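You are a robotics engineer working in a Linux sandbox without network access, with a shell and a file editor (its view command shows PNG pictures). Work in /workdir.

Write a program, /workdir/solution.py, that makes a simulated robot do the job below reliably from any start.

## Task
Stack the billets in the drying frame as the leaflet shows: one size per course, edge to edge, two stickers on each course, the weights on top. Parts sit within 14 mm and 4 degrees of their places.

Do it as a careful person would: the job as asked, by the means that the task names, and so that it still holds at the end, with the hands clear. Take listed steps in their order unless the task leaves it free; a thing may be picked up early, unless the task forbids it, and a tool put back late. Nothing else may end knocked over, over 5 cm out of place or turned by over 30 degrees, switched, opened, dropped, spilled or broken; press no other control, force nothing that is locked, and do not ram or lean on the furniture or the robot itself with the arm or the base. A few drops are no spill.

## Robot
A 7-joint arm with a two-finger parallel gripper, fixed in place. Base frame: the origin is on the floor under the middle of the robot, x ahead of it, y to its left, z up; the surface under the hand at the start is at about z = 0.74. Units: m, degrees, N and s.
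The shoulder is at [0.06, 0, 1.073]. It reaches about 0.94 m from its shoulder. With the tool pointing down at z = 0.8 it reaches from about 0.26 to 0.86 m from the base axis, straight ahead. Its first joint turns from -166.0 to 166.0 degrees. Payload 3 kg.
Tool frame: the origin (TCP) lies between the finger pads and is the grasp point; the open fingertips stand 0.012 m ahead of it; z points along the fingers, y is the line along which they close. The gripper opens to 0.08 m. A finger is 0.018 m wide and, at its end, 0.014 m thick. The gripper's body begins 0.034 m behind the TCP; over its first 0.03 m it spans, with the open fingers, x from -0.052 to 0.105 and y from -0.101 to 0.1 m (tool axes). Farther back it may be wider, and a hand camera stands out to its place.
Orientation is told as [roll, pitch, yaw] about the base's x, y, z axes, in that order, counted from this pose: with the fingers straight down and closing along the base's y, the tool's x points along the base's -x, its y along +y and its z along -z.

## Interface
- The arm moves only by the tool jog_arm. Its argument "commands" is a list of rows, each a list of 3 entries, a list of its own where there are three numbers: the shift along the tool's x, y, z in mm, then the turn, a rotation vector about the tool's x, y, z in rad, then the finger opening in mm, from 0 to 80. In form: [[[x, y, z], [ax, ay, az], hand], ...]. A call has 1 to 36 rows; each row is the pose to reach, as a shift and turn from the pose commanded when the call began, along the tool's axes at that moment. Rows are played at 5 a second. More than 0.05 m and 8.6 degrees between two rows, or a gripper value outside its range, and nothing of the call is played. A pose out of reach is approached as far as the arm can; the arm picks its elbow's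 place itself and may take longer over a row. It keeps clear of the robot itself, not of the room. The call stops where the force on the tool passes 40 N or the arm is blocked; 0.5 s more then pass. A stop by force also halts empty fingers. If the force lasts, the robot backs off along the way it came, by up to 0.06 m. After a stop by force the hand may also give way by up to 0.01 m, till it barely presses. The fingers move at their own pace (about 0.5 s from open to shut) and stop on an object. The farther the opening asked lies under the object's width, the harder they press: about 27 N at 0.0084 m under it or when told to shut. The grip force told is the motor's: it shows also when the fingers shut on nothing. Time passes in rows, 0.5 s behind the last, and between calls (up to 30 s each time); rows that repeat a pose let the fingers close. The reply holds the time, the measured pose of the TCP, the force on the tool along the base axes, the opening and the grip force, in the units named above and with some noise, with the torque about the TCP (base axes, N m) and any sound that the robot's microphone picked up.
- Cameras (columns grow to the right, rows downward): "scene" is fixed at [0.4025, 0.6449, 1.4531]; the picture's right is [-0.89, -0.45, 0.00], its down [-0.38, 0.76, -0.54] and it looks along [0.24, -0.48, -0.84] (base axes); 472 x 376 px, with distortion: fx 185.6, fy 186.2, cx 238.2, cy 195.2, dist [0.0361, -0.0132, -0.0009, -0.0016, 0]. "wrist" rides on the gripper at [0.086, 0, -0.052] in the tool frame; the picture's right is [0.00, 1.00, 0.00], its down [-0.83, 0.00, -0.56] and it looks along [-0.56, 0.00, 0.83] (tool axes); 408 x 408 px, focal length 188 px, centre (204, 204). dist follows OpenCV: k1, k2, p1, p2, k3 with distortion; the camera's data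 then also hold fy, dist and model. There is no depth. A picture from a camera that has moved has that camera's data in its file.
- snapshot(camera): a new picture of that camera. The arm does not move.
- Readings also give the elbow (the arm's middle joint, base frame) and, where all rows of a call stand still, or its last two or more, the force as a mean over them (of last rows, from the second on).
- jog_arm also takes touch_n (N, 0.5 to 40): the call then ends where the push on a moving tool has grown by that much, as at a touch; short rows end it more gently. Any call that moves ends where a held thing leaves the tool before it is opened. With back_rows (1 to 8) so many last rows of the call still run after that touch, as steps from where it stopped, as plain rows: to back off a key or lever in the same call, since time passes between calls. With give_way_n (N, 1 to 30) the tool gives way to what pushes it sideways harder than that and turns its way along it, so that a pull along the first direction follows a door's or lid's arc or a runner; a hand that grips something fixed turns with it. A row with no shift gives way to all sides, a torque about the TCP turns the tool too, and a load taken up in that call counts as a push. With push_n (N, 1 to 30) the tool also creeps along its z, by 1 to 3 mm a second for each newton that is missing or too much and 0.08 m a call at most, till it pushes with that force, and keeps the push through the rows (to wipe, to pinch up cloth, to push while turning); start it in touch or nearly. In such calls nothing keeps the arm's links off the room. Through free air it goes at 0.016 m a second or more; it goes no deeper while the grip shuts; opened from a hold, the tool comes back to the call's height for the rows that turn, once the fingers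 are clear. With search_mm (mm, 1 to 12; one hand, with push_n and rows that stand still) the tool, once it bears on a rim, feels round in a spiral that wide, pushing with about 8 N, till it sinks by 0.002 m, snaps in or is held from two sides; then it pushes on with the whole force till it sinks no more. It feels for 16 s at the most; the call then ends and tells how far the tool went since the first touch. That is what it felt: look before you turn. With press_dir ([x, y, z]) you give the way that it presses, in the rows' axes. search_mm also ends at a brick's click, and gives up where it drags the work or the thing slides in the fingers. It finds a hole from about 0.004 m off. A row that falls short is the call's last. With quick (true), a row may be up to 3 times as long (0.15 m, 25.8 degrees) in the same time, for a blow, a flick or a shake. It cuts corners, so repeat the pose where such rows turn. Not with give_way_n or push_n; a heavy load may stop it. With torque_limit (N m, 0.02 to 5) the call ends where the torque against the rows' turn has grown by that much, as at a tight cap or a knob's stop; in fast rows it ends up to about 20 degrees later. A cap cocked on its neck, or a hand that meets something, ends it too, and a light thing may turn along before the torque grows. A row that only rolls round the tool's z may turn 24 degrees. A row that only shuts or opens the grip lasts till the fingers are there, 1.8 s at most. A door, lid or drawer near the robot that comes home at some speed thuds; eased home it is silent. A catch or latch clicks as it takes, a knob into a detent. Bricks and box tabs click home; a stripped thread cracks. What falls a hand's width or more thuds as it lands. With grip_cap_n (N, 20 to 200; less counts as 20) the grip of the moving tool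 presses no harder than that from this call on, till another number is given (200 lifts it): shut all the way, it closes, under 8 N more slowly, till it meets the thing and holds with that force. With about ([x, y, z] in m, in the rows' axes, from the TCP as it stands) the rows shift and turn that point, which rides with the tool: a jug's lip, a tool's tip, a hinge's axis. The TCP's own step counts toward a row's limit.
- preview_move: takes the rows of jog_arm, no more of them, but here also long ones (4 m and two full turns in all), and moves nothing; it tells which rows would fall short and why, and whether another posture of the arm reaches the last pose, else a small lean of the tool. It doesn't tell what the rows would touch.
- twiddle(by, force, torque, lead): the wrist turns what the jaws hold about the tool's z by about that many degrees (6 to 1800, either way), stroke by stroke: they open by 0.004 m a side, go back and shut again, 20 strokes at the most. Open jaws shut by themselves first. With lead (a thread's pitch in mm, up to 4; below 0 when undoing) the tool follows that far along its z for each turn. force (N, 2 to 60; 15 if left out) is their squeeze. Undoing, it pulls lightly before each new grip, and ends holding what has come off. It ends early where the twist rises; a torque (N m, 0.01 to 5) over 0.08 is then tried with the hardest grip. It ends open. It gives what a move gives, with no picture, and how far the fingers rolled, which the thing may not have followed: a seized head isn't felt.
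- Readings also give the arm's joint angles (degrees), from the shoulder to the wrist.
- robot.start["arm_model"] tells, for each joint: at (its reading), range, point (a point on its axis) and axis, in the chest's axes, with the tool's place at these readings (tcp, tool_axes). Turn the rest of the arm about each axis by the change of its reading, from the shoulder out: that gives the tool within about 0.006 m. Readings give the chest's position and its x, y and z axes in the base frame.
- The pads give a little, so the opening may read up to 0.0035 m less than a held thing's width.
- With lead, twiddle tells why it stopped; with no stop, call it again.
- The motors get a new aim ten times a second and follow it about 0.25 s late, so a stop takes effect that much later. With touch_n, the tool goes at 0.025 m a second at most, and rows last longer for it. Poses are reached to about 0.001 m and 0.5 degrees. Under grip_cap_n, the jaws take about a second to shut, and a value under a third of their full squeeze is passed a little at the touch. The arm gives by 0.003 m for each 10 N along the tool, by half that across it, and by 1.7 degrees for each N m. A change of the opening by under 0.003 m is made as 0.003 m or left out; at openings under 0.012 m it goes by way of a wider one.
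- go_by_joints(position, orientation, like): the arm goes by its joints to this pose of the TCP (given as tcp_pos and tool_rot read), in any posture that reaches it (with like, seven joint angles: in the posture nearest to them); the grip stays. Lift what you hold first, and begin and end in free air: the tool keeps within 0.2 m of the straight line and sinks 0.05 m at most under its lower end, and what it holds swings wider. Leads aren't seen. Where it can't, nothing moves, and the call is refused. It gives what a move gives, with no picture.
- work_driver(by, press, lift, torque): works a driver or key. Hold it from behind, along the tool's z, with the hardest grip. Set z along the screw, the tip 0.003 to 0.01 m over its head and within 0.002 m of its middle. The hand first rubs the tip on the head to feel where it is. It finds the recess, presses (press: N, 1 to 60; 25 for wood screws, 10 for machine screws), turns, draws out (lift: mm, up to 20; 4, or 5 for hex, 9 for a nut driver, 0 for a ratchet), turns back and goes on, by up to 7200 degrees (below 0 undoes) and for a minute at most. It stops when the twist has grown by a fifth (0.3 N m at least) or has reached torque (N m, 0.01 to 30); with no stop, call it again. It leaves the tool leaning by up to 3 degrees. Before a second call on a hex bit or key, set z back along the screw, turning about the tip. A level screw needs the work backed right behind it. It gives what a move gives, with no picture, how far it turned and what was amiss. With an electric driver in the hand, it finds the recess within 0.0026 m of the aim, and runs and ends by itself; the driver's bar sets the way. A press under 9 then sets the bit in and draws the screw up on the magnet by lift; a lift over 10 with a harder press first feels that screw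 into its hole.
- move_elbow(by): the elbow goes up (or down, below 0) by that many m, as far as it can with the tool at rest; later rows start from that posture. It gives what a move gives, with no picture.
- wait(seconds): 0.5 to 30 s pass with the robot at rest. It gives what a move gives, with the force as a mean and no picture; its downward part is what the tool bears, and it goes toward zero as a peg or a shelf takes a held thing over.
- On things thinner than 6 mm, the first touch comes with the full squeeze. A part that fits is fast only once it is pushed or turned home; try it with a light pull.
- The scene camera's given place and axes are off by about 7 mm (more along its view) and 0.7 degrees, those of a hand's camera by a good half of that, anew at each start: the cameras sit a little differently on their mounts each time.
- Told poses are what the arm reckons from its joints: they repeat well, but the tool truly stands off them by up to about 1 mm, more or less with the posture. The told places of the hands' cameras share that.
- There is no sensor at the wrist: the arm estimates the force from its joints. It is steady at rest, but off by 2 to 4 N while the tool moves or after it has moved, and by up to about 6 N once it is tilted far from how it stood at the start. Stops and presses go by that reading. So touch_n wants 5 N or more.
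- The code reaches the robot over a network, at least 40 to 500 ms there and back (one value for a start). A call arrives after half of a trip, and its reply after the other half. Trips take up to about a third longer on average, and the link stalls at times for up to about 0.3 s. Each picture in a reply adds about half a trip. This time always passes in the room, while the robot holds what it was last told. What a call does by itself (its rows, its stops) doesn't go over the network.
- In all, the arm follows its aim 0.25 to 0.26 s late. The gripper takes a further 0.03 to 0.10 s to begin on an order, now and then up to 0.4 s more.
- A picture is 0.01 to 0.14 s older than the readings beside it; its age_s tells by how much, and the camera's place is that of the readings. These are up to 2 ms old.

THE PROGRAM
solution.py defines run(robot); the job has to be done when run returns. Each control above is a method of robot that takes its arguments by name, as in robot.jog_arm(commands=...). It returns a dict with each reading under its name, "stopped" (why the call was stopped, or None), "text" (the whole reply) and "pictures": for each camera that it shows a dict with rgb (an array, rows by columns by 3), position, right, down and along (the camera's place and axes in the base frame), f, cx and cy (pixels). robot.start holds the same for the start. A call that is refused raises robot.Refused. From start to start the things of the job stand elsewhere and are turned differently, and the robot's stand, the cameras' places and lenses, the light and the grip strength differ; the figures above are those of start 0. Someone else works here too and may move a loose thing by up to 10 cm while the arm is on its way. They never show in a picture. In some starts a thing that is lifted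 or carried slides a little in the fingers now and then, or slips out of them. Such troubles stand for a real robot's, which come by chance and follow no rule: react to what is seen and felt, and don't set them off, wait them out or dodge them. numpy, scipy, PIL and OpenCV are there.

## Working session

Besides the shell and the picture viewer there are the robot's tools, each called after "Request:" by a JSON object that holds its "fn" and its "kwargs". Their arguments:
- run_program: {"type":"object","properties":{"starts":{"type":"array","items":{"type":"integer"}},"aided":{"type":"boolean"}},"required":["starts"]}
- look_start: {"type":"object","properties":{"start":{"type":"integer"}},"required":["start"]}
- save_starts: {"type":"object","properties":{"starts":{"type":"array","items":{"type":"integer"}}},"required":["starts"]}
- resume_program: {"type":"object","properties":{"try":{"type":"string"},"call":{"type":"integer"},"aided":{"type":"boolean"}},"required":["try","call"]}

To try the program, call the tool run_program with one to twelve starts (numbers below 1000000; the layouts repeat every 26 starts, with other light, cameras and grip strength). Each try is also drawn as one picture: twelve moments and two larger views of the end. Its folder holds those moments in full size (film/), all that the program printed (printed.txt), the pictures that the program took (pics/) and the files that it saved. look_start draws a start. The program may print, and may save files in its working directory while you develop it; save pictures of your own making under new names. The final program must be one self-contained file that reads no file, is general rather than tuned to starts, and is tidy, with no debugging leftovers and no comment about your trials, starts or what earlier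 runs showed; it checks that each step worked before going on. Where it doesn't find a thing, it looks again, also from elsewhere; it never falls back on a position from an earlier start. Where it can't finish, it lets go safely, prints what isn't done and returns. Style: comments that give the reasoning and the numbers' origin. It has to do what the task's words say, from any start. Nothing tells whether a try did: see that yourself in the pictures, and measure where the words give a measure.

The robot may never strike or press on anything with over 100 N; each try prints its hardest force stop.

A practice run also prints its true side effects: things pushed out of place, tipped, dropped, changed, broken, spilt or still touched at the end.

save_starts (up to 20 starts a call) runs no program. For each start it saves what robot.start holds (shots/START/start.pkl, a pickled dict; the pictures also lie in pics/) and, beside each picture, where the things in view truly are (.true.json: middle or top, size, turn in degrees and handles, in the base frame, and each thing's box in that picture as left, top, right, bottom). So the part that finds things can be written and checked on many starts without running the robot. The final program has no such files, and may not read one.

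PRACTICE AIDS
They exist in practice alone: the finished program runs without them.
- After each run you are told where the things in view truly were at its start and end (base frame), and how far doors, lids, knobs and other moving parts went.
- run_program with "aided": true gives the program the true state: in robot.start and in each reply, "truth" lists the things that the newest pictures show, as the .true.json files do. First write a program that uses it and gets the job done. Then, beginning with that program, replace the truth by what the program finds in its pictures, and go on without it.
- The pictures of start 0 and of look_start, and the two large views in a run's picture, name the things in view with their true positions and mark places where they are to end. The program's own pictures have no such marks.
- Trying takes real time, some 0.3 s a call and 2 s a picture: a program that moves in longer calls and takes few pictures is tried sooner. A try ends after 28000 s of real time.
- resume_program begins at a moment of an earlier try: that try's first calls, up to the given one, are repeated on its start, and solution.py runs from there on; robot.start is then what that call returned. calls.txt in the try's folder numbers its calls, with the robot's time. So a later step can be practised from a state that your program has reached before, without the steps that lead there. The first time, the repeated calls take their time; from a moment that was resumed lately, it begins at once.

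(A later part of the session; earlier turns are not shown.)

```bash
cd /workdir && sed -n 1,420p solution.py
```

```text
"""Stacks the billets, stickers and weights in the drying frame.

The wrist camera maps the bench. Every grip, push and set-down is checked against a box model of
the hand and of the room before it is made, and by touch or by a picture afterwards.
Lengths are in m and angles in rad unless a name or comment says otherwise.
"""
import contextlib
import functools
import itertools
from collections import Counter
from typing import NamedTuple

import cv2
import numpy as np
from scipy.optimize import least_squares
from scipy.spatial.transform import Rotation

# ---------------------------------------------------------------------------------- the job

TABLE = 0.74
# Length, width and height of the parts, as measured on the bench.
SIZES = {
    "square billet": (0.280, 0.035, 0.030),
    "narrow billet": (0.280, 0.044, 0.024),
    "wide billet": (0.280, 0.058, 0.018),
    "sticker": (0.192, 0.025, 0.016),
    "weight": (0.244, 0.025, 0.014),
}
BILLETS = [kind for kind in SIZES if kind.endswith("billet")]
# The leaflet's steps, from the bottom up.
LAYERS = [("square billet", 5), ("sticker", 2), ("narrow billet", 4), ("sticker", 2),
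          ("wide billet", 3), ("sticker", 2), ("weight", 2)]
TOTAL = sum(count for _, count in LAYERS)

# The frame's x runs along the billets. Two bearers lie across it, joined by two low rails, and
# a post stands on each end of each bearer. Stickers and weights lie right above the bearers.
BEARER_X, POST_Y = 0.100, 0.106
BEARER = (0.030, 0.250, 0.030)
RAIL = (0.170, 0.030, 0.015)
POST = (0.012, 0.012, 0.180)
HOLE = 0.015  # a weight has a hole this wide for each of two posts

# Bench top (depth, width) and leaflet board (height, width), which leans back from the robot.
BENCH = (0.80, 1.35)
LEAFLET = (0.30, 0.42)
LEAFLET_LEAN = np.radians(30)

# --------------------------------------------------------------------------------- geometry

UP = np.array([0.0, 0.0, 1.0])
SIGNS = np.array(list(itertools.product((-1.0, 1.0), repeat=3)))
PAIRS = np.triu_indices(7, 1)


def turn(axis, angle):
    """The matrix of a turn about "x", "y" or "z"."""
    i, j = {"x": (1, 2), "y": (2, 0), "z": (0, 1)}[axis]
    matrix = np.eye(3)
    matrix[i, i] = matrix[j, j] = np.cos(angle)
    matrix[j, i], matrix[i, j] = np.sin(angle), -np.sin(angle)
    return matrix


def direction(heading):
    return np.array([np.cos(heading), np.sin(heading), 0.0])


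def unit(vector):
    return vector / np.linalg.norm(vector)


def cross(a, b):
    """As numpy's, at a fifth of its cost on small arrays."""
    return a[..., [1, 2, 0]] * b[..., [2, 0, 1]] - a[..., [2, 0, 1]] * b[..., [1, 2, 0]]


def wrap(angle, period=2 * np.pi):
    return (angle + period / 2) % period - period / 2


class Box:
    """An oriented box. A part's x runs along its length, y across it and z up."""

    def __init__(self, centre, axes, size, kind=None):
        self.centre = np.array(centre, float)
        self.axes = axes
        self.size = np.array(size, float)
        self.kind = kind
        self.edges = (axes * (self.size / 2 + 1e-5)).T

    @classmethod
    def lying(cls, x, y, yaw, size, kind=None, floor=TABLE):
        return cls((x, y, floor + size[2] / 2), turn("z", yaw), size, kind)

    @property
    def yaw(self):
        return np.arctan2(self.axes[1, 0], self.axes[0, 0])

    @property
    def top(self):
        return self.centre[2] + self.size[2] / 2

    @property
    def on_side(self):
        """Each part is wider than high when it lies as it should."""
        return self.size[2] > self.size[1]

    @property
    def propped(self):
        """Whether the part lies on something other than the bench."""
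        return self.centre[2] > TABLE + self.size[2] / 2 + 0.001

    def point(self, *local):
        return self.centre + self.axes @ local

    def local(self, points):
        return (points - self.centre) @ self.axes

    def at(self, shares):
        """Points that are given in half sizes from the middle."""
        return self.centre + (shares * self.size / 2) @ self.axes.T

    def corners(self):
        return self.at(SIGNS)

    def grown(self, by):
        return Box(self.centre, self.axes, self.size + 2 * np.asarray(by), self.kind)

    def shifted(self, by):
        return Box(self.centre + by, self.axes, self.size, self.kind)

    def facing(self, yaw):
        """The box laid level, and named end for end if that brings its yaw nearer to this one."""
        return Box(self.centre, turn("z", yaw + wrap(self.yaw - yaw, np.pi)), self.size, self.kind)

    def along_with(self, old, new):
        """The box that stands to the new box as this one stands to the old."""
        return Box(new.point(*old.local(self.centre)), new.axes @ old.axes.T @ self.axes, self.size, self.kind)

    def inside(self, *local, size, kind=None):
        """A box with the same axes, placed by this box's coordinates."""
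        return Box(self.point(*local), self.axes, size, kind)


def gaps(these, those, sweep=(0, 0, 0)):
    """For each of those boxes the least gap to these, while these move by `sweep`; 0.05 at most.

    Two boxes are apart if they are apart along the cross product of some two of their edges.
    """
    least = np.full(len(those), 0.05)
    if not these or not those:
        return least
    half_sweep = np.asarray(sweep, float) / 2
    centres, edges = [[np.array([read(box) for box in boxes]) for boxes in (these, those)]
                      for read in (lambda box: box.centre, lambda box: box.edges)]
    apart = centres[0][:, None] + half_sweep - centres[1]
    extent = abs(edges[0]).sum(1)[:, None] + abs(edges[1]).sum(1) + abs(half_sweep)
    a, b = np.nonzero((abs(apart) - extent).max(2) < 0.05)
    if not len(a):
        return least
    spans = np.concatenate([edges[0][a], edges[1][b], np.tile(half_sweep, (len(a), 1, 1))], axis=1)
    normals = cross(spans[:, PAIRS[0]], spans[:, PAIRS[1]])
    lengths = np.linalg.norm(normals, axis=2, keepdims=True)
    normals /= np.maximum(lengths, 1e-14)
    along = abs(normals @ apart[a, b][..., None])[..., 0] - abs(normals @ spans.transpose(0, 2, 1)).sum(2)
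    np.minimum.at(least, b, np.where(lengths[..., 0] > 1e-14, along, -np.inf).max(1))
    return least


def gap(these, those, sweep=(0, 0, 0)):
    return gaps(these, those, sweep).min(initial=0.05)


def reaching(height, boxes):
    """Those of the boxes that reach above this height."""
    return [box for box in boxes if box.corners()[:, 2].max() > height]


def moved(old, new):
    """How far a frame's posts have shifted between two of its poses."""
    return max(np.linalg.norm(a.centre - b.centre) for a, b in zip(frame_posts(old), frame_posts(new)))


def frame_pieces(frame):
    """Bearers and rails of a frame that is given as a flat box at table height."""
    bearers = [frame.inside(s * BEARER_X, 0, BEARER[2] / 2, size=BEARER) for s in (-1, 1)]
    return bearers + [frame.inside(0, s * POST_Y, RAIL[2] / 2, size=RAIL) for s in (-1, 1)]


def frame_posts(frame):
    return [frame.inside(a * BEARER_X, b * POST_Y, POST[2] / 2, size=POST)
            for a in (-1, 1) for b in (-1, 1)]


def places(frame):
    """Where the leaflet puts each part, in the order of stacking."""
    boxes, floor = [], TABLE + BEARER[2]
    for kind, count in LAYERS:
        size = SIZES[kind]
        for k in np.arange(count) - (count - 1) / 2:
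            x, y, yaw = (0, k * size[1], 0) if kind in BILLETS else (2 * k * BEARER_X, 0, np.pi / 2)
            boxes.append(Box.lying(*frame.point(x, y, 0)[:2], frame.yaw + yaw, size, kind, floor))
        floor += size[2]
    return boxes


def flat(x, y, yaw, size=(0, 0)):
    return Box((x, y, TABLE), turn("z", yaw), (*size, 0))

# ----------------------------------------------------------------------------------- vision

# The wrist camera's nominal place and axes (right, down, along) in the tool frame.
CAMERA_AT = np.array([0.086, 0.0, -0.0515])
CAMERA_AXES = np.array([[0, -0.8269, -0.5623], [1, 0, 0], [0, -0.5623, 0.8269]])

BLUE = -24  # the bench's tint is -35 to -50, that of all else over -15

# Maps of the bench: 2 mm cells, rows along the base's y and columns along its x.
CELL = 0.002
MAP_ORIGIN = np.array([-0.5, -1.2])
MAP_SHAPE = (1200, 900)


def to_cells(points):
    return (np.asarray(points)[..., :2] - MAP_ORIGIN) / CELL


def from_cells(cells):
    return np.asarray(cells) * CELL + MAP_ORIGIN


def fill(image, points, value=1):
    """Fills the convex hull of the points, which are given to a fraction of a pixel."""
    hull = cv2.convexHull(np.round(np.clip(points, -30000, 30000) * 8).astype(np.int32))
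    cv2.fillConvexPoly(image, hull, value, shift=3)


def footprints(boxes):
    image = np.zeros(MAP_SHAPE, np.uint8)
    for box in boxes:
        fill(image, to_cells(box.corners()))
    return image > 0


def smooth(image, sigma):
    return cv2.GaussianBlur(image, (0, 0), sigma)


def sample(image, pixels, outside):
    grid = pixels.reshape(len(pixels), -1, 2).astype(np.float32)
    values = cv2.remap(image, grid, None, cv2.INTER_LINEAR, borderValue=outside)
    return values.reshape(pixels.shape[:-1])


class View:
    """One wrist picture. `mount` corrects the camera's told place and axes, in its own axes."""

    def __init__(self, picture, opening, mount):
        red, green, blue = picture["rgb"].astype(np.float32).transpose(2, 0, 1)
        # Everything on the bench is warmer than its blue top. The difference gives the sharpest
        # edges; the ratio is the same in shade and in light.
        self.warmth = red - blue
        self.tint = smooth(100 * (red - blue) / (red + blue + 40), 0.5)
        self.yellow = 100 * (2 * green - red - blue) / (red + green + blue + 60)
        # Red against the bench's own blue: about 1 on wood and 0.2 on steel.
        self.light = np.minimum(red / np.percentile(blue[self.tint <= np.percentile(self.tint, 15)], 50), 1)
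        # On billets or on the frame, a weight shows by being dark and of no colour, a sticker by being pale.
        self.on_wood = {"weight": -np.maximum(red, blue) - abs(red - blue), "sticker": np.minimum(red, blue)}
        self.steel = ((self.light < 0.55) & (self.tint > BLUE) & (self.tint < 8)).astype(np.float32)
        self.colours = [red, green, blue]
        self.focal = picture["f"]
        self.middle = np.array([picture["cx"], picture["cy"]]) - 0.5
        self.told_eye = np.array(picture["position"])
        told = np.column_stack([picture["right"], picture["down"], picture["along"]])
        self.told_axes = Rotation.from_matrix(told).as_matrix()
        axes = self.told_axes @ CAMERA_AXES.T
        self.tool = Box(self.told_eye - axes @ CAMERA_AT, axes, (0, 0, 0))
        self.opening = opening
        self.set_mount(mount)

    def grain(self):
        """The fine pattern of light and dark on all but the blue, at an even strength. Under 1 % it is noise."""
        grey = np.log(sum(self.colours) + 30)
        fine = smooth(grey, 0.7) - smooth(grey, 3)
        return fine / np.sqrt(smooth(fine ** 2, 3) + 0.01 ** 2) * (self.tint > BLUE)

    def set_mount(self, mount):
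        self.eye = self.told_eye + self.told_axes @ mount[:3]
        self.axes = self.told_axes @ Rotation.from_rotvec(mount[3:]).as_matrix()

    def project(self, points):
        local = (points - self.eye) @ self.axes
        return local[..., :2] / np.maximum(local[..., 2:], 1e-3) * self.focal + self.middle

    def hidden(self, boxes=()):
        """Pixels that the hand or one of the boxes covers."""
        half = self.opening / 2
        hand = [self.tool.inside(0, 0, -0.043, size=(0.066, 0.2, 0.022))]
        for side in (-1, 1):
            hand.append(self.tool.inside(0, side * (half + 0.007), 0, size=(0.03, 0.026, 0.036)))
            hand.append(self.tool.inside(0, side * (half + 0.018), -0.022, size=(0.03, 0.03, 0.036)))
        image = np.zeros(self.tint.shape, np.uint8)
        for box in [*hand, *boxes]:
            # A box that reaches behind the camera is cut off 10 mm before it.
            corners = box.corners()
            depth = (corners - self.eye) @ self.axes[:, 2:] - 0.01
            if depth.max() > 0:
                a, b = np.nonzero((depth > 0) & (depth.T <= 0))
                cuts = (corners[b] * depth[a] - corners[a] * depth[b]) / (depth[a] - depth[b])
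                fill(image, self.project(np.vstack([corners[depth[:, 0] > 0], cuts])))
        return image

    def from_above(self, image, height):
        """The image laid on the map at this height; NaN where it is seen too flatly or not at all."""
        lens = np.array([[self.focal, 0, self.middle[0]], [0, self.focal, self.middle[1]], [0, 0, 1]])
        plane = np.column_stack([(CELL, 0, 0), (0, CELL, 0), (*MAP_ORIGIN, height) - self.eye])
        laid = cv2.warpPerspective(image, lens @ self.axes.T @ plane, MAP_SHAPE[::-1],
                                   flags=cv2.INTER_LINEAR | cv2.WARP_INVERSE_MAP, borderValue=np.nan)
        near = np.zeros(MAP_SHAPE, np.uint8)
        radius = int(1.5 * (self.eye[2] - height) / CELL)
        cv2.circle(near, tuple(int(v) for v in to_cells(self.eye)), radius, 1, -1)
        laid[near == 0] = np.nan
        return laid


def maps(views, feature, boxes=(), heights=(0.004, 0.011)):
    """A feature as each view sees it at these heights over the bench, but for what the boxes hide."""
    for view in views:
        image = np.where(view.hidden(boxes), np.nan, getattr(view, feature)).astype(np.float32)
        for height in heights:
            yield view.from_above(image, TABLE + height)


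def carve(*arguments, **options):
    """The least value that any view sees at each cell of the map.

    A part hides the blue behind it in some views only, so the least tint leaves its footprint.
    Two heights within the thinnest part trim both its near and its far side.
    """
    return functools.reduce(np.fmin, maps(*arguments, **options))


def blend(*arguments, **options):
    """The mean over the views at each cell of the map: it evens out glare and the arm's shadow."""
    total = count = 0
    for laid in maps(*arguments, **options):
        total, count = total + np.nan_to_num(laid), count + np.isfinite(laid)
    return (total / np.maximum(count, 1)).astype(np.float32)


def relief(views, solids, beyond):
    """At each cell of the map, the height at which the views agree on the grain; NaN if they never do."""
    best, tops = np.full(MAP_SHAPE, 0.2, np.float32), np.full(MAP_SHAPE, np.nan)
    for height in np.arange(0, POST[2] + 0.03, 0.003):
        total, squares, count = np.zeros((3, *MAP_SHAPE), np.float32)
        for laid in maps(views, "grain", reaching(TABLE + height + 0.006, solids) + beyond, [height]):
            count += np.isfinite(laid)
            total += cv2.patchNaNs(laid)
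            squares += laid ** 2
        # The mean product of two views, against their mean square. Faint grain counts for less.
        products = (total ** 2 - squares) / np.maximum(count - 1, 1)
        agreed = smooth(products, 2.5) / smooth(squares + 0.1 * count + 0.3, 2.5)
        tops[agreed > best] = TABLE + height
        best = np.maximum(best, agreed)
    return tops


def outline(box, eye):
    """Points 8 mm apart on the edges that bound the box as the eye sees it, with their axes.

    The points are given in half sizes of the box.
    """
    seen = box.local(eye) / (box.size / 2)
    points, along = [], []
    for k in range(3):
        i, j = (k + 1) % 3, (k + 2) % 3
        steps = np.linspace(-1, 1, 2 * max(int(box.size[k] / 0.008), 2) + 1)[1::2]
        for a, b in itertools.product((-1, 1), repeat=2):
            if (a * seen[i] > 1) != (b * seen[j] > 1):
                edge = np.empty((len(steps), 3))
                edge[:, i], edge[:, j], edge[:, k] = a, b, steps
                points.append(edge)
                along += [k] * len(steps)
    return np.vstack(points), np.array(along)


def find_edges(view, box, others, reach):
    """Seeks the step from the box to what lies behind it, within `reach` pixels of its outline.

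    Returns, for each outline point in plain view: its place on the box, the pixel of the step,
    the outward normal and whether there is a step at all.
    """
    local, along = outline(box, view.eye)
    points = box.at(local)
    pixels = view.project(points)
    tangent = view.project(points + 1e-3 * box.axes.T[along]) - pixels
    tangent /= np.linalg.norm(tangent, axis=1, keepdims=True) + 1e-9
    normal = tangent[:, ::-1] * (1, -1)
    inward = view.project(box.at(local * np.eye(3)[along]))
    normal *= np.sign(((pixels - inward) * normal).sum(1))[:, None]

    def across(steps):
        return pixels[:, None] + np.asarray(steps)[:, None] * normal[:, None]

    steps = np.arange(-reach - 1, reach + 1.01, 0.5)
    image = view.on_wood.get(box.kind, view.warmth) if box.propped else view.warmth
    profile = np.mean([sample(image, across(steps) + k * tangent[:, None], np.nan) for k in (-1.5, 0, 1.5)], axis=0)
    covered = sample(view.hidden(others).astype(np.float32), across([-2, 0, 2, 3.5]), 1).max(1)
    plain = (covered < 0.1) & np.isfinite(profile).all(1) & ((points - view.eye) @ view.axes[:, 2] > 0.02)
    drop = np.nan_to_num(profile[:, :-4] - profile[:, 4:])
    best = np.clip(drop.argmax(1), 1, drop.shape[1] - 2)
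    before, peak, after = (drop[np.arange(len(best)), best + d] for d in (-1, 0, 1))
    offset = steps[best + 2] + 0.25 * (before - after) / np.minimum(before - 2 * peak + after, -1e-6)
    offset += 0.4  # the shade at a thing's foot puts the step this far inside its true outline
    # 5 grey levels stand out of the grain; scratches and shadows dim the blue by less than a fifth.
    blue = -np.nan_to_num(profile[np.arange(len(best)), best + 4])
    found = (peak > np.maximum(5, 0.2 * blue)) & (peak >= before) & (peak >= after)
    return local[plain], (pixels + offset[:, None] * normal)[plain], normal[plain], found[plain]
```

```bash
cd /workdir && grep -h -o -E "HALT.{0,330}" runs/04[0-9]_*/log.txt runs/050_*/log.txt 2>/dev/null | grep -i "passed its limit\|blocked" | wc -l; for f in runs/04[0-9]_*/log.txt runs/050_*/log.txt; do python - "$f" <<'E'
import sys,re
f=sys.argv[1]
for line in open(f):
    for m in re.finditer(r'HALT (.{0,110}?) (\(.*?\)) from (\(.*?\)) (\(.*?\)) at (\(.*?\)) aim (\(.*?\)) (\(.*?\)) ([0-9.]+)',line):
        if 'limit' in m[1] or 'block' in m[1]:
            print(f[5:-8], '|', line[:28].strip(), '|', m[1][8:62], m[2], 'from',m[3],'at',m[5],'aim',m[6],m[7],m[8])
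E
done | cut -c1-270 | head -50
```

```text
4
047_start0 | 1 drag wei (693 37) 12 t366 | in row 2: the force on the tool passed its limit at 40 (the readings are from after the stop); the c () from (688.0 38.7 769.2) at (0.40 0.10 0.30) aim (0.00 0.00 -3.8) (2.2 0.50 1.8) 396.2
050_start17 | 10 stack nar (437 -135) 0 t1 | in row 22: the arm was blocked (forearm on something outside); the commanded pose is now the measured  (touch_n) from (410.5 -127.5 839.7) at (-0.40 -0.20 -76.7) aim (-0.59 -0.34 -80.0) (-1.0 -1.3 2.6) 1263.1
050_start17 | 10 stack nar (437 -135) 0 t1 | in row 2: the arm was blocked (forearm on something outside); the commanded pose is now the measured o (touch_n) from (410.1 -127.7 763.0) at (2.3 0.10 0.00) aim (-0.19 -0.14 -3.3) (-1.8 -2.5 2.0) 1264.1
050_start22 | 15 drag wid (241 449) -12 t1 | in row 2: the force on the tool passed its limit at 40 (the readings are from after the stop); the c () from (347.0 556.5 771.5) at (2.4 2.9 -0.10) aim (24.3 26.5 0.00) (0.50 0.00 1.1) 1326.5
050_start22 | 19 drag wei (601 572) -12 t2 | in row 2: the force on the tool passed its limit at 40 (the readings are from after the stop); the c () from (608.3 579.5 768.4) at (0.40 0.80 0.20) aim (0.00 0.00 -3.2) (-0.30 -2.4 0.70) 2131.1
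```

```bash
cd /workdir && grep -n -E "^class |^def |^    def " solution.py | sed -n '60,220p' | cut -c1-130
```

```text
538:def leaflet_box(x, y, yaw):
544:def find_leaflet(views, bench, tint):
563:def patches(mask):
568:def directions(contour):
575:def propose_parts(tint, light, ground, wanted):
604:def propose_on_side(tint, ground):
613:def best_cover(gain, cells, yaw, size, kind=None):
625:def nearest_views(views, box, count=6):
630:def refit(views, part, others, reaches=(5, 2.5)):
636:    def build(numbers):
650:def lying_sizes(kinds):
655:def classify(views, rough, others):
667:def find_parts(views, ground, fixed, rims, wanted):
693:def propose_fallen_weights(views, bench, solids, beyond):
707:    def build(numbers):
718:def propose_fallen_wood(views, bench, solids, beyond, kinds):
742:def find_fallen(views, bench, solids, beyond, kinds):
753:def first_step(view, pixels):
765:def measure_held(view, weight):
771:    def build(sink, tilt, aside, swing):
775:    def top_lines(box, xs, ys):
795:def measure_course(view, course, others):
797:    def build(numbers):
819:class Trouble(Exception):
823:class FellShort(Trouble):
827:class Slipped(Trouble):
831:class Pose(Box):
834:    def __init__(self, centre, heading, pitch=0.0, roll=0.0):
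839:    def shifted(self, by):
842:    def at_height(self, z):
845:    def is_like(self, other):
848:    def polar(self):
856:    def from_polar(cls, radius, bearing, z, twist, pitch, roll):
860:    def along_with(self, old, new):
866:    def wrist(self, towards=SHOULDER):
871:    def to_elbow(self):
879:    def forearm(self):
891:    def fold(self):
895:    def reachable(self):
905:    def fingers(self, opening):
911:    def body(self):
922:class Arm:
925:    def __init__(self, robot):
931:    def read(self, reply):
937:    def take(self, part):
941:    def carried(self, pose):
946:    def jog(self, poses, **options):
957:    def follow(self, path):
971:    def wound(self):
975:    def unwind(self):
985:    def raise_elbow(self):
991:    def line(self, goal):
994:    def feel(self, goal, force=6, step=0.0025):
1006:    def bear_down(self, force, depth):
1021:    def set_opening(self, opening):
1026:def spaced(corners, straight=False, step=0.04):
1039:    def pose_of(key):
1055:def required(thing, name):
1061:class Workplace:
1064:    def __init__(self, robot):
1073:    def room(self):
1082:    def fixtures(self):
1085:    def screens(self):
1090:    def rims(self):
1096:    def all_but(self, parts):
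1100:    def holds(self, part):
1104:    def route(self, goal):
1118:    def travel(self, goal):
1130:    def look(self):
1133:    def look_from(self, poses):
1142:    def sweep(self, phase):
1152:    def look_round_frame(self, frame):
1157:    def ring(self, radius, pitch, step, phase):
1166:    def ground(self):
1172:    def survey_frame(self, views):
1191:    def seek_fallen(self, views, kinds):
1208:    def survey(self):
1247:class Move(NamedTuple):
1256:    def shift(self):
1260:    def room(self, boxes):
1268:    def possible(self, fixed):
1272:    def for_part(self, part):
1276:    def put(self, goal, fixed):
1283:def grip_depth(part):
1291:def level_with(part, spot, heading, pitch):
1298:def grips(part, fixed, pitches=PITCHES, offsets=(0, -0.5, 0.5, -1, 1)):
1313:def pushes(part, shift, fixed):
1327:def drags(part, shift, fixed):
1349:def first(count, items):
1353:class Planner:
1356:    def __init__(self, place, tried=()):
1365:    def fixed(self, count):
1370:    def others(self, part):
1373:    def next_move(self, landing, tried):
1397:    def hardship(self, part, fixed):
1404:    def shifts(self, part, fixed, longest):
1416:    def untried(self, moves):
1419:    def ways(self, part, fixed, longest=0.2):
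1430:    def detours(self, part, deeper=True):
1440:    def roll(self, part, others):
1450:    def blockers(self, way, parts=None):
1461:    def stacks(self, grip, landing):
1467:    def fetch(self, parts, landing):
1475:    def put_aside(self, part, waiting=()):
1496:    def is_good(self, spot, others, waiting):
1503:    def free_spots(self, part, waiting):
1533:class Stacker(Workplace):
1536:    def __init__(self, robot):
1546:    def layer(self, kind):
1550:    def across(self, part, y):
1554:    def landing(self):
1569:    def lower(self, goal):
1586:    def touch_down(self, pose, above):
1595:    def lift(self):
1607:    def locate(self, move, least):
1620:    def approach(self, move):
1629:    def pick(self, move):
1649:    def take_over(self, move, fixed):
1657:    def let_go(self):
1661:    def set_down(self, pose):
1667:    def carry(self, move):
1672:    def touch_top(self, move):
1680:    def roll(self, move):
1688:    def drag(self, move):
1703:    def push(self, parts, shift):
1729:    def close_course(self, kind):
1738:    def inspect_course(self, kind):
1754:    def settle(self):
1764:    def centre_stickers(self):
1783:    def check_frame(self, view):
1791:    def thread(self, pose, weight):
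1816:    def stack_part(self, move):
1841:    def step(self):
1860:    def free_hand(self):
1873:    def work(self):
1898:def run(robot):
```

```bash
cd /workdir && sed -n 815,1060p solution.py
```

```text
FINGER = 0.0145  # a finger's thickness over its first 17 mm
CRUISE = 0.99  # at this TCP height a held billet passes 40 mm over the posts


class Trouble(Exception):
    """A step did not go as planned, so the bench has to be looked at anew."""


class FellShort(Trouble):
    """The arm's joints could not follow."""


class Slipped(Trouble):
    """The held part has left the fingers."""


class Pose(Box):
    """A pose of the TCP. The camera looks along the heading; a positive pitch lifts it."""

    def __init__(self, centre, heading, pitch=0.0, roll=0.0):
        axes = turn("z", heading) @ turn("y", pitch) @ turn("x", roll) @ FINGERS_DOWN
        super().__init__(centre, axes, (0, 0, 0))
        self.heading, self.pitch, self.roll = heading, pitch, roll

    def shifted(self, by):
        return Pose(self.centre + by, self.heading, self.pitch, self.roll)

    def at_height(self, z):
        return self.shifted(UP * (z - self.centre[2]))

    def is_like(self, other):
        return np.linalg.norm(self.centre - other.centre) < 0.005 and abs(self.axes - other.axes).max() < 0.06

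    def polar(self):
        """Radius and bearing about the first joint, height, twist of the wrist, pitch and roll."""
        x, y, _ = self.centre - SHOULDER
        bearing = np.arctan2(y, x)
        twist = wrap(self.heading - bearing - np.pi / 4) + np.pi / 4  # 45 degrees is the last joint's middle
        return np.array([np.hypot(x, y), bearing, self.centre[2], twist, self.pitch, self.roll])

    @classmethod
    def from_polar(cls, radius, bearing, z, twist, pitch, roll):
        centre = (SHOULDER[0] + radius * np.cos(bearing), radius * np.sin(bearing), z)
        return cls(centre, bearing + twist, pitch, roll)

    def along_with(self, old, new):
        box = super().along_with(old, new)
        axes = box.axes @ FINGERS_DOWN
        return Pose(box.centre, np.arctan2(axes[1, 0], axes[0, 0]), -np.arcsin(axes[2, 0]),
                    np.arctan2(axes[2, 1], axes[2, 2]))

    def wrist(self, towards=SHOULDER):
        """Where the fifth and sixth joints meet: 0.207 up the tool and 0.088 towards the arm."""
        x, y, _ = self.local(towards)
        return self.point(*(0.088 / np.hypot(x, y) * np.array([x, y])), -0.207)

    def to_elbow(self):
        """The forearm's direction from the wrist, with the elbow up."""
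        span = SHOULDER - self.wrist()
        # The upper arm is 0.327 long and the forearm 0.393; its axis passes 12 degrees over the elbow.
        stretch = np.linalg.norm(span)
        rise = np.arccos(min((stretch ** 2 + 0.393 ** 2 - 0.327 ** 2) / (2 * stretch * 0.393), 1)) + np.radians(12)
        return np.cos(rise) * unit(span) + np.sin(rise) * unit(UP - unit(span) * unit(span)[2])

    def forearm(self):
        """Boxes round the wrist and the forearm. They bulge 0.13 to the left."""
        span, back = SHOULDER - self.wrist(), self.to_elbow()
        # The wrist turns to the forearm's upper end; where that lies on the tool's axis, to the shoulder.
        wrist = self.wrist(self.wrist() + 0.384 * back + 0.06 * unit(span * (1, 1, 0)))
        left = unit(cross(self.axes[:, 2], wrist - self.centre))
        level = unit(cross(left, UP))
        housing = Box(wrist + 0.037 * left, np.column_stack([level, left, cross(level, left)]), (0, 0, 0))
        link = Box(housing.centre + 0.22 * back, np.column_stack([back, left, cross(back, left)]), (0.32, 0.186, 0.1))
        # The housing is round, 0.104 across.
        return [link] + [housing.inside(0, 0, 0, size=size) for size in ((0.04, 0.186, 0.104), (0.08, 0.186, 0.076))]

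    def fold(self):
        """The wrist's distance from the first joint's axis. Under 0.215 the elbow has to swing out."""
        return np.linalg.norm((self.wrist() - SHOULDER)[:2])

    def reachable(self):
        """Stretched, the wrist is 0.719 from the shoulder, and the last joint turns 160 degrees each way."""
        twist = self.polar()[3]
        if np.linalg.norm(self.wrist() - SHOULDER) > 0.713 or abs(twist - np.pi / 4) > np.radians(153):
            return False
        if self.centre[2] > 0.794:  # the tightest fold is kept for the stack, where no other pose may be left
            return self.fold() > 0.18 - 0.03 * min(np.cos(twist), 0)
        # With the tool in line with the forearm, the wrist's bulge may swing to any side, and into a post.
        return self.fold() > 0.215 and self.to_elbow() @ (self.wrist() - self.point(0, 0, -0.207)) > 0

    def fingers(self, opening):
        # Thickness and span along the tool's z of the tip, the bend and the root.
        shape = [(FINGER, -0.005, TIP), (0.019, -0.012, -0.005), (0.027, -0.034, -0.012)]
        return [self.inside(0, side * (opening + thick) / 2, (z0 + z1) / 2, size=(0.019, thick, z1 - z0))
                for side in (-1, 1) for thick, z0, z1 in shape]

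    def body(self):
        """The gripper behind its fingers, the camera with its bracket, and the arm's last links."""
        # Span along x, half width along y and span along z.
        shape = [(-0.021, 0.021, 0.101, -0.105, -0.034), (-0.032, 0.032, 0.07, -0.105, -0.034),
                 (-0.052, 0, 0.018, -0.09, -0.043), (0, 0.105, 0.015, -0.1, -0.04),
                 (-0.046, 0.046, 0.046, -0.29, -0.105)]
        boxes = [self.inside((x0 + x1) / 2, 0, (z0 + z1) / 2, size=(x1 - x0, 2 * half, z1 - z0))
                 for x0, x1, half, z0, z1 in shape]
        return boxes + self.forearm()


class Arm:
    """Moves the tool through poses of the base frame, each time from where it is measured to be."""

    def __init__(self, robot):
        self.robot = robot
        self.opening = OPEN
        self.held = None  # a box in the tool's frame
        self.read(robot.start)

    def read(self, reply):
        roll, pitch, heading = np.radians(reply["tool_rot"])
        self.pose = Pose(reply["tcp_pos"], heading, pitch, roll)
        self.finger_gap = reply["finger_gap"]
        self.reply = reply

    def take(self, part):
        """From now on the part rides with the tool."""
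        self.held = Box(self.pose.local(part.centre), self.pose.axes.T @ part.axes, part.size, part.kind)

    def carried(self, pose):
        """The held part, if any, as it would lie with the tool at this pose."""
        held = self.held
        return [Box(pose.point(*held.centre), pose.axes @ held.axes, held.size, held.kind)] if held else []

    def jog(self, poses, **options):
        """One call. Returns why it was stopped, if it was."""
        rows = [[(1000 * self.pose.local(pose.centre)).tolist(),
                 Rotation.from_matrix(self.pose.axes.T @ pose.axes).as_rotvec().tolist(),
                 1000 * self.opening] for pose in poses]
        self.read(self.robot.jog_arm(commands=rows, **options))
        if self.held and self.finger_gap < 0.01:
            self.held = None
            raise Slipped("the part slipped out of the fingers")
        return self.reply["stopped"]

    def follow(self, path):
        """Runs through closely spaced poses in free air and checks that the arm got there."""
        path = path + path[-1:]  # a row at rest lets the arm settle
        while path:
            # A row's turn is a rotation vector from the call's first pose: keep it under a half turn.
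            turns = [Rotation.from_matrix(self.pose.axes.T @ pose.axes).magnitude() for pose in path[:36]]
            count = next((i for i, angle in enumerate(turns) if angle > 2.9), len(turns))
            stopped = self.jog(path[:count])
            if stopped:
                raise Trouble(stopped)
            if np.linalg.norm(self.pose.centre - path[count - 1].centre) > 0.012:
                raise FellShort("the arm fell short")
            path = path[count:]

    def wound(self):
        """Past the upright upper arm, joints 1 and 3 can wind up against each other, towards their stops."""
        return abs(self.reply["joint angles"][2]) > 85

    def unwind(self):
        """At a radius of 0.53 the upper arm stands upright, so the two joints turn back with the tool at rest."""
        _, bearing, _, twist, _, _ = self.pose.polar()
        self.jog(spaced([self.pose, Pose.from_polar(0.53, bearing, 1.05, twist, 0, 0)])[:36])
        self.raise_elbow()
        plain = [np.degrees(bearing), 0, 0, 125, 0, 55, -np.degrees(twist)]
        with contextlib.suppress(self.robot.Refused):
            self.read(self.robot.go_by_joints(position=self.reply["tcp_pos"], orientation=self.reply["tool_rot"],
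                                              like=plain))

    def raise_elbow(self):
        """Turns of the tool drag the elbow sideways; the model of the forearm has it upright."""
        left = direction(self.pose.polar()[1] + np.pi / 2)
        if abs((self.reply["elbow"] - self.pose.wrist()) @ left) > 0.045:
            self.read(self.robot.move_elbow(by=0.3))

    def line(self, goal):
        self.follow(spaced([self.pose, goal], straight=True))

    def feel(self, goal, force=6, step=0.0025):
        """Creeps straight to the goal. Returns whether something stopped the tool on the way."""
        start = self.pose
        count = int(np.linalg.norm(goal.centre - start.centre) / step) + 1
        path = [goal.shifted((start.centre - goal.centre) * (1 - k / count)) for k in range(1, count + 1)] + [goal]
        for rows in (path[k:k + 36] for k in range(0, len(path), 36)):
            if self.jog(rows, touch_n=force):
                return True
            if np.linalg.norm(self.pose.centre - rows[-1].centre) > 0.006:
                raise FellShort("the arm fell short")
        return False

    def bear_down(self, force, depth):
        """Presses on what the tool touches. Takes and returns how deep under it the arm aims.

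        The arm gives by 0.3 mm a newton, but stretched out it takes seconds to build that up.
        So the aim goes 8 mm deep at most: with the first touch that makes 33 N, short of a force stop.
        """
        for _ in range(5):
            step = min(0.0003 * (force - self.reply["wrist_force"][2]), 0.008 - depth)
            if abs(step) < 0.0006:
                break
            if self.jog([self.pose.shifted(-step * UP)] * 2):
                return 0  # a stop ends the press
            depth += step
        return depth

    def set_opening(self, opening):
        self.opening = float(np.clip(opening, 0, OPEN))
        self.jog([self.pose] * 2)


def spaced(corners, straight=False, step=0.04):
    """Poses from corner to corner, a row apart, with a gentle start and end.

    The way runs round the first joint, or straight. Rows may be 0.05 and 8.6 degrees apart.
    """
    if straight:
        first = corners[0]
        keys = np.array([[*pose.centre, first.heading + wrap(pose.heading - first.heading), pose.pitch, pose.roll]
                         for pose in corners])
    else:
        keys = np.array([pose.polar() for pose in corners])
    fine = np.vstack([np.linspace(a, b, 40, endpoint=False) for a, b in zip(keys, keys[1:])] + [keys[-1:]])

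    def pose_of(key):
        return Pose(key[:3], *key[3:]) if straight else Pose.from_polar(*key)

    poses = [pose_of(key) for key in fine]
    turns = Rotation.from_matrix([a.axes.T @ b.axes for a, b in zip(poses, poses[1:])]).magnitude()
    shifts = np.linalg.norm(np.diff([pose.centre for pose in poses], axis=0), axis=1)
    rows = np.r_[0, np.cumsum(np.maximum(shifts / step, turns / np.radians(7.5)))]
    pace = np.ones(int(rows[-1]) + 3)
    pace[[0, -1]], pace[[1, -2]] = 0.3, 0.7
    marks = np.cumsum(pace) / pace.sum() * rows[-1]
    return [pose_of(key) for key in np.column_stack([np.interp(marks, rows, column) for column in fine.T])]


# -------------------------------------------------------------------------- looking round


def required(thing, name):
    if thing is None:
        raise Trouble(f"{name} was not found")
    return thing
```

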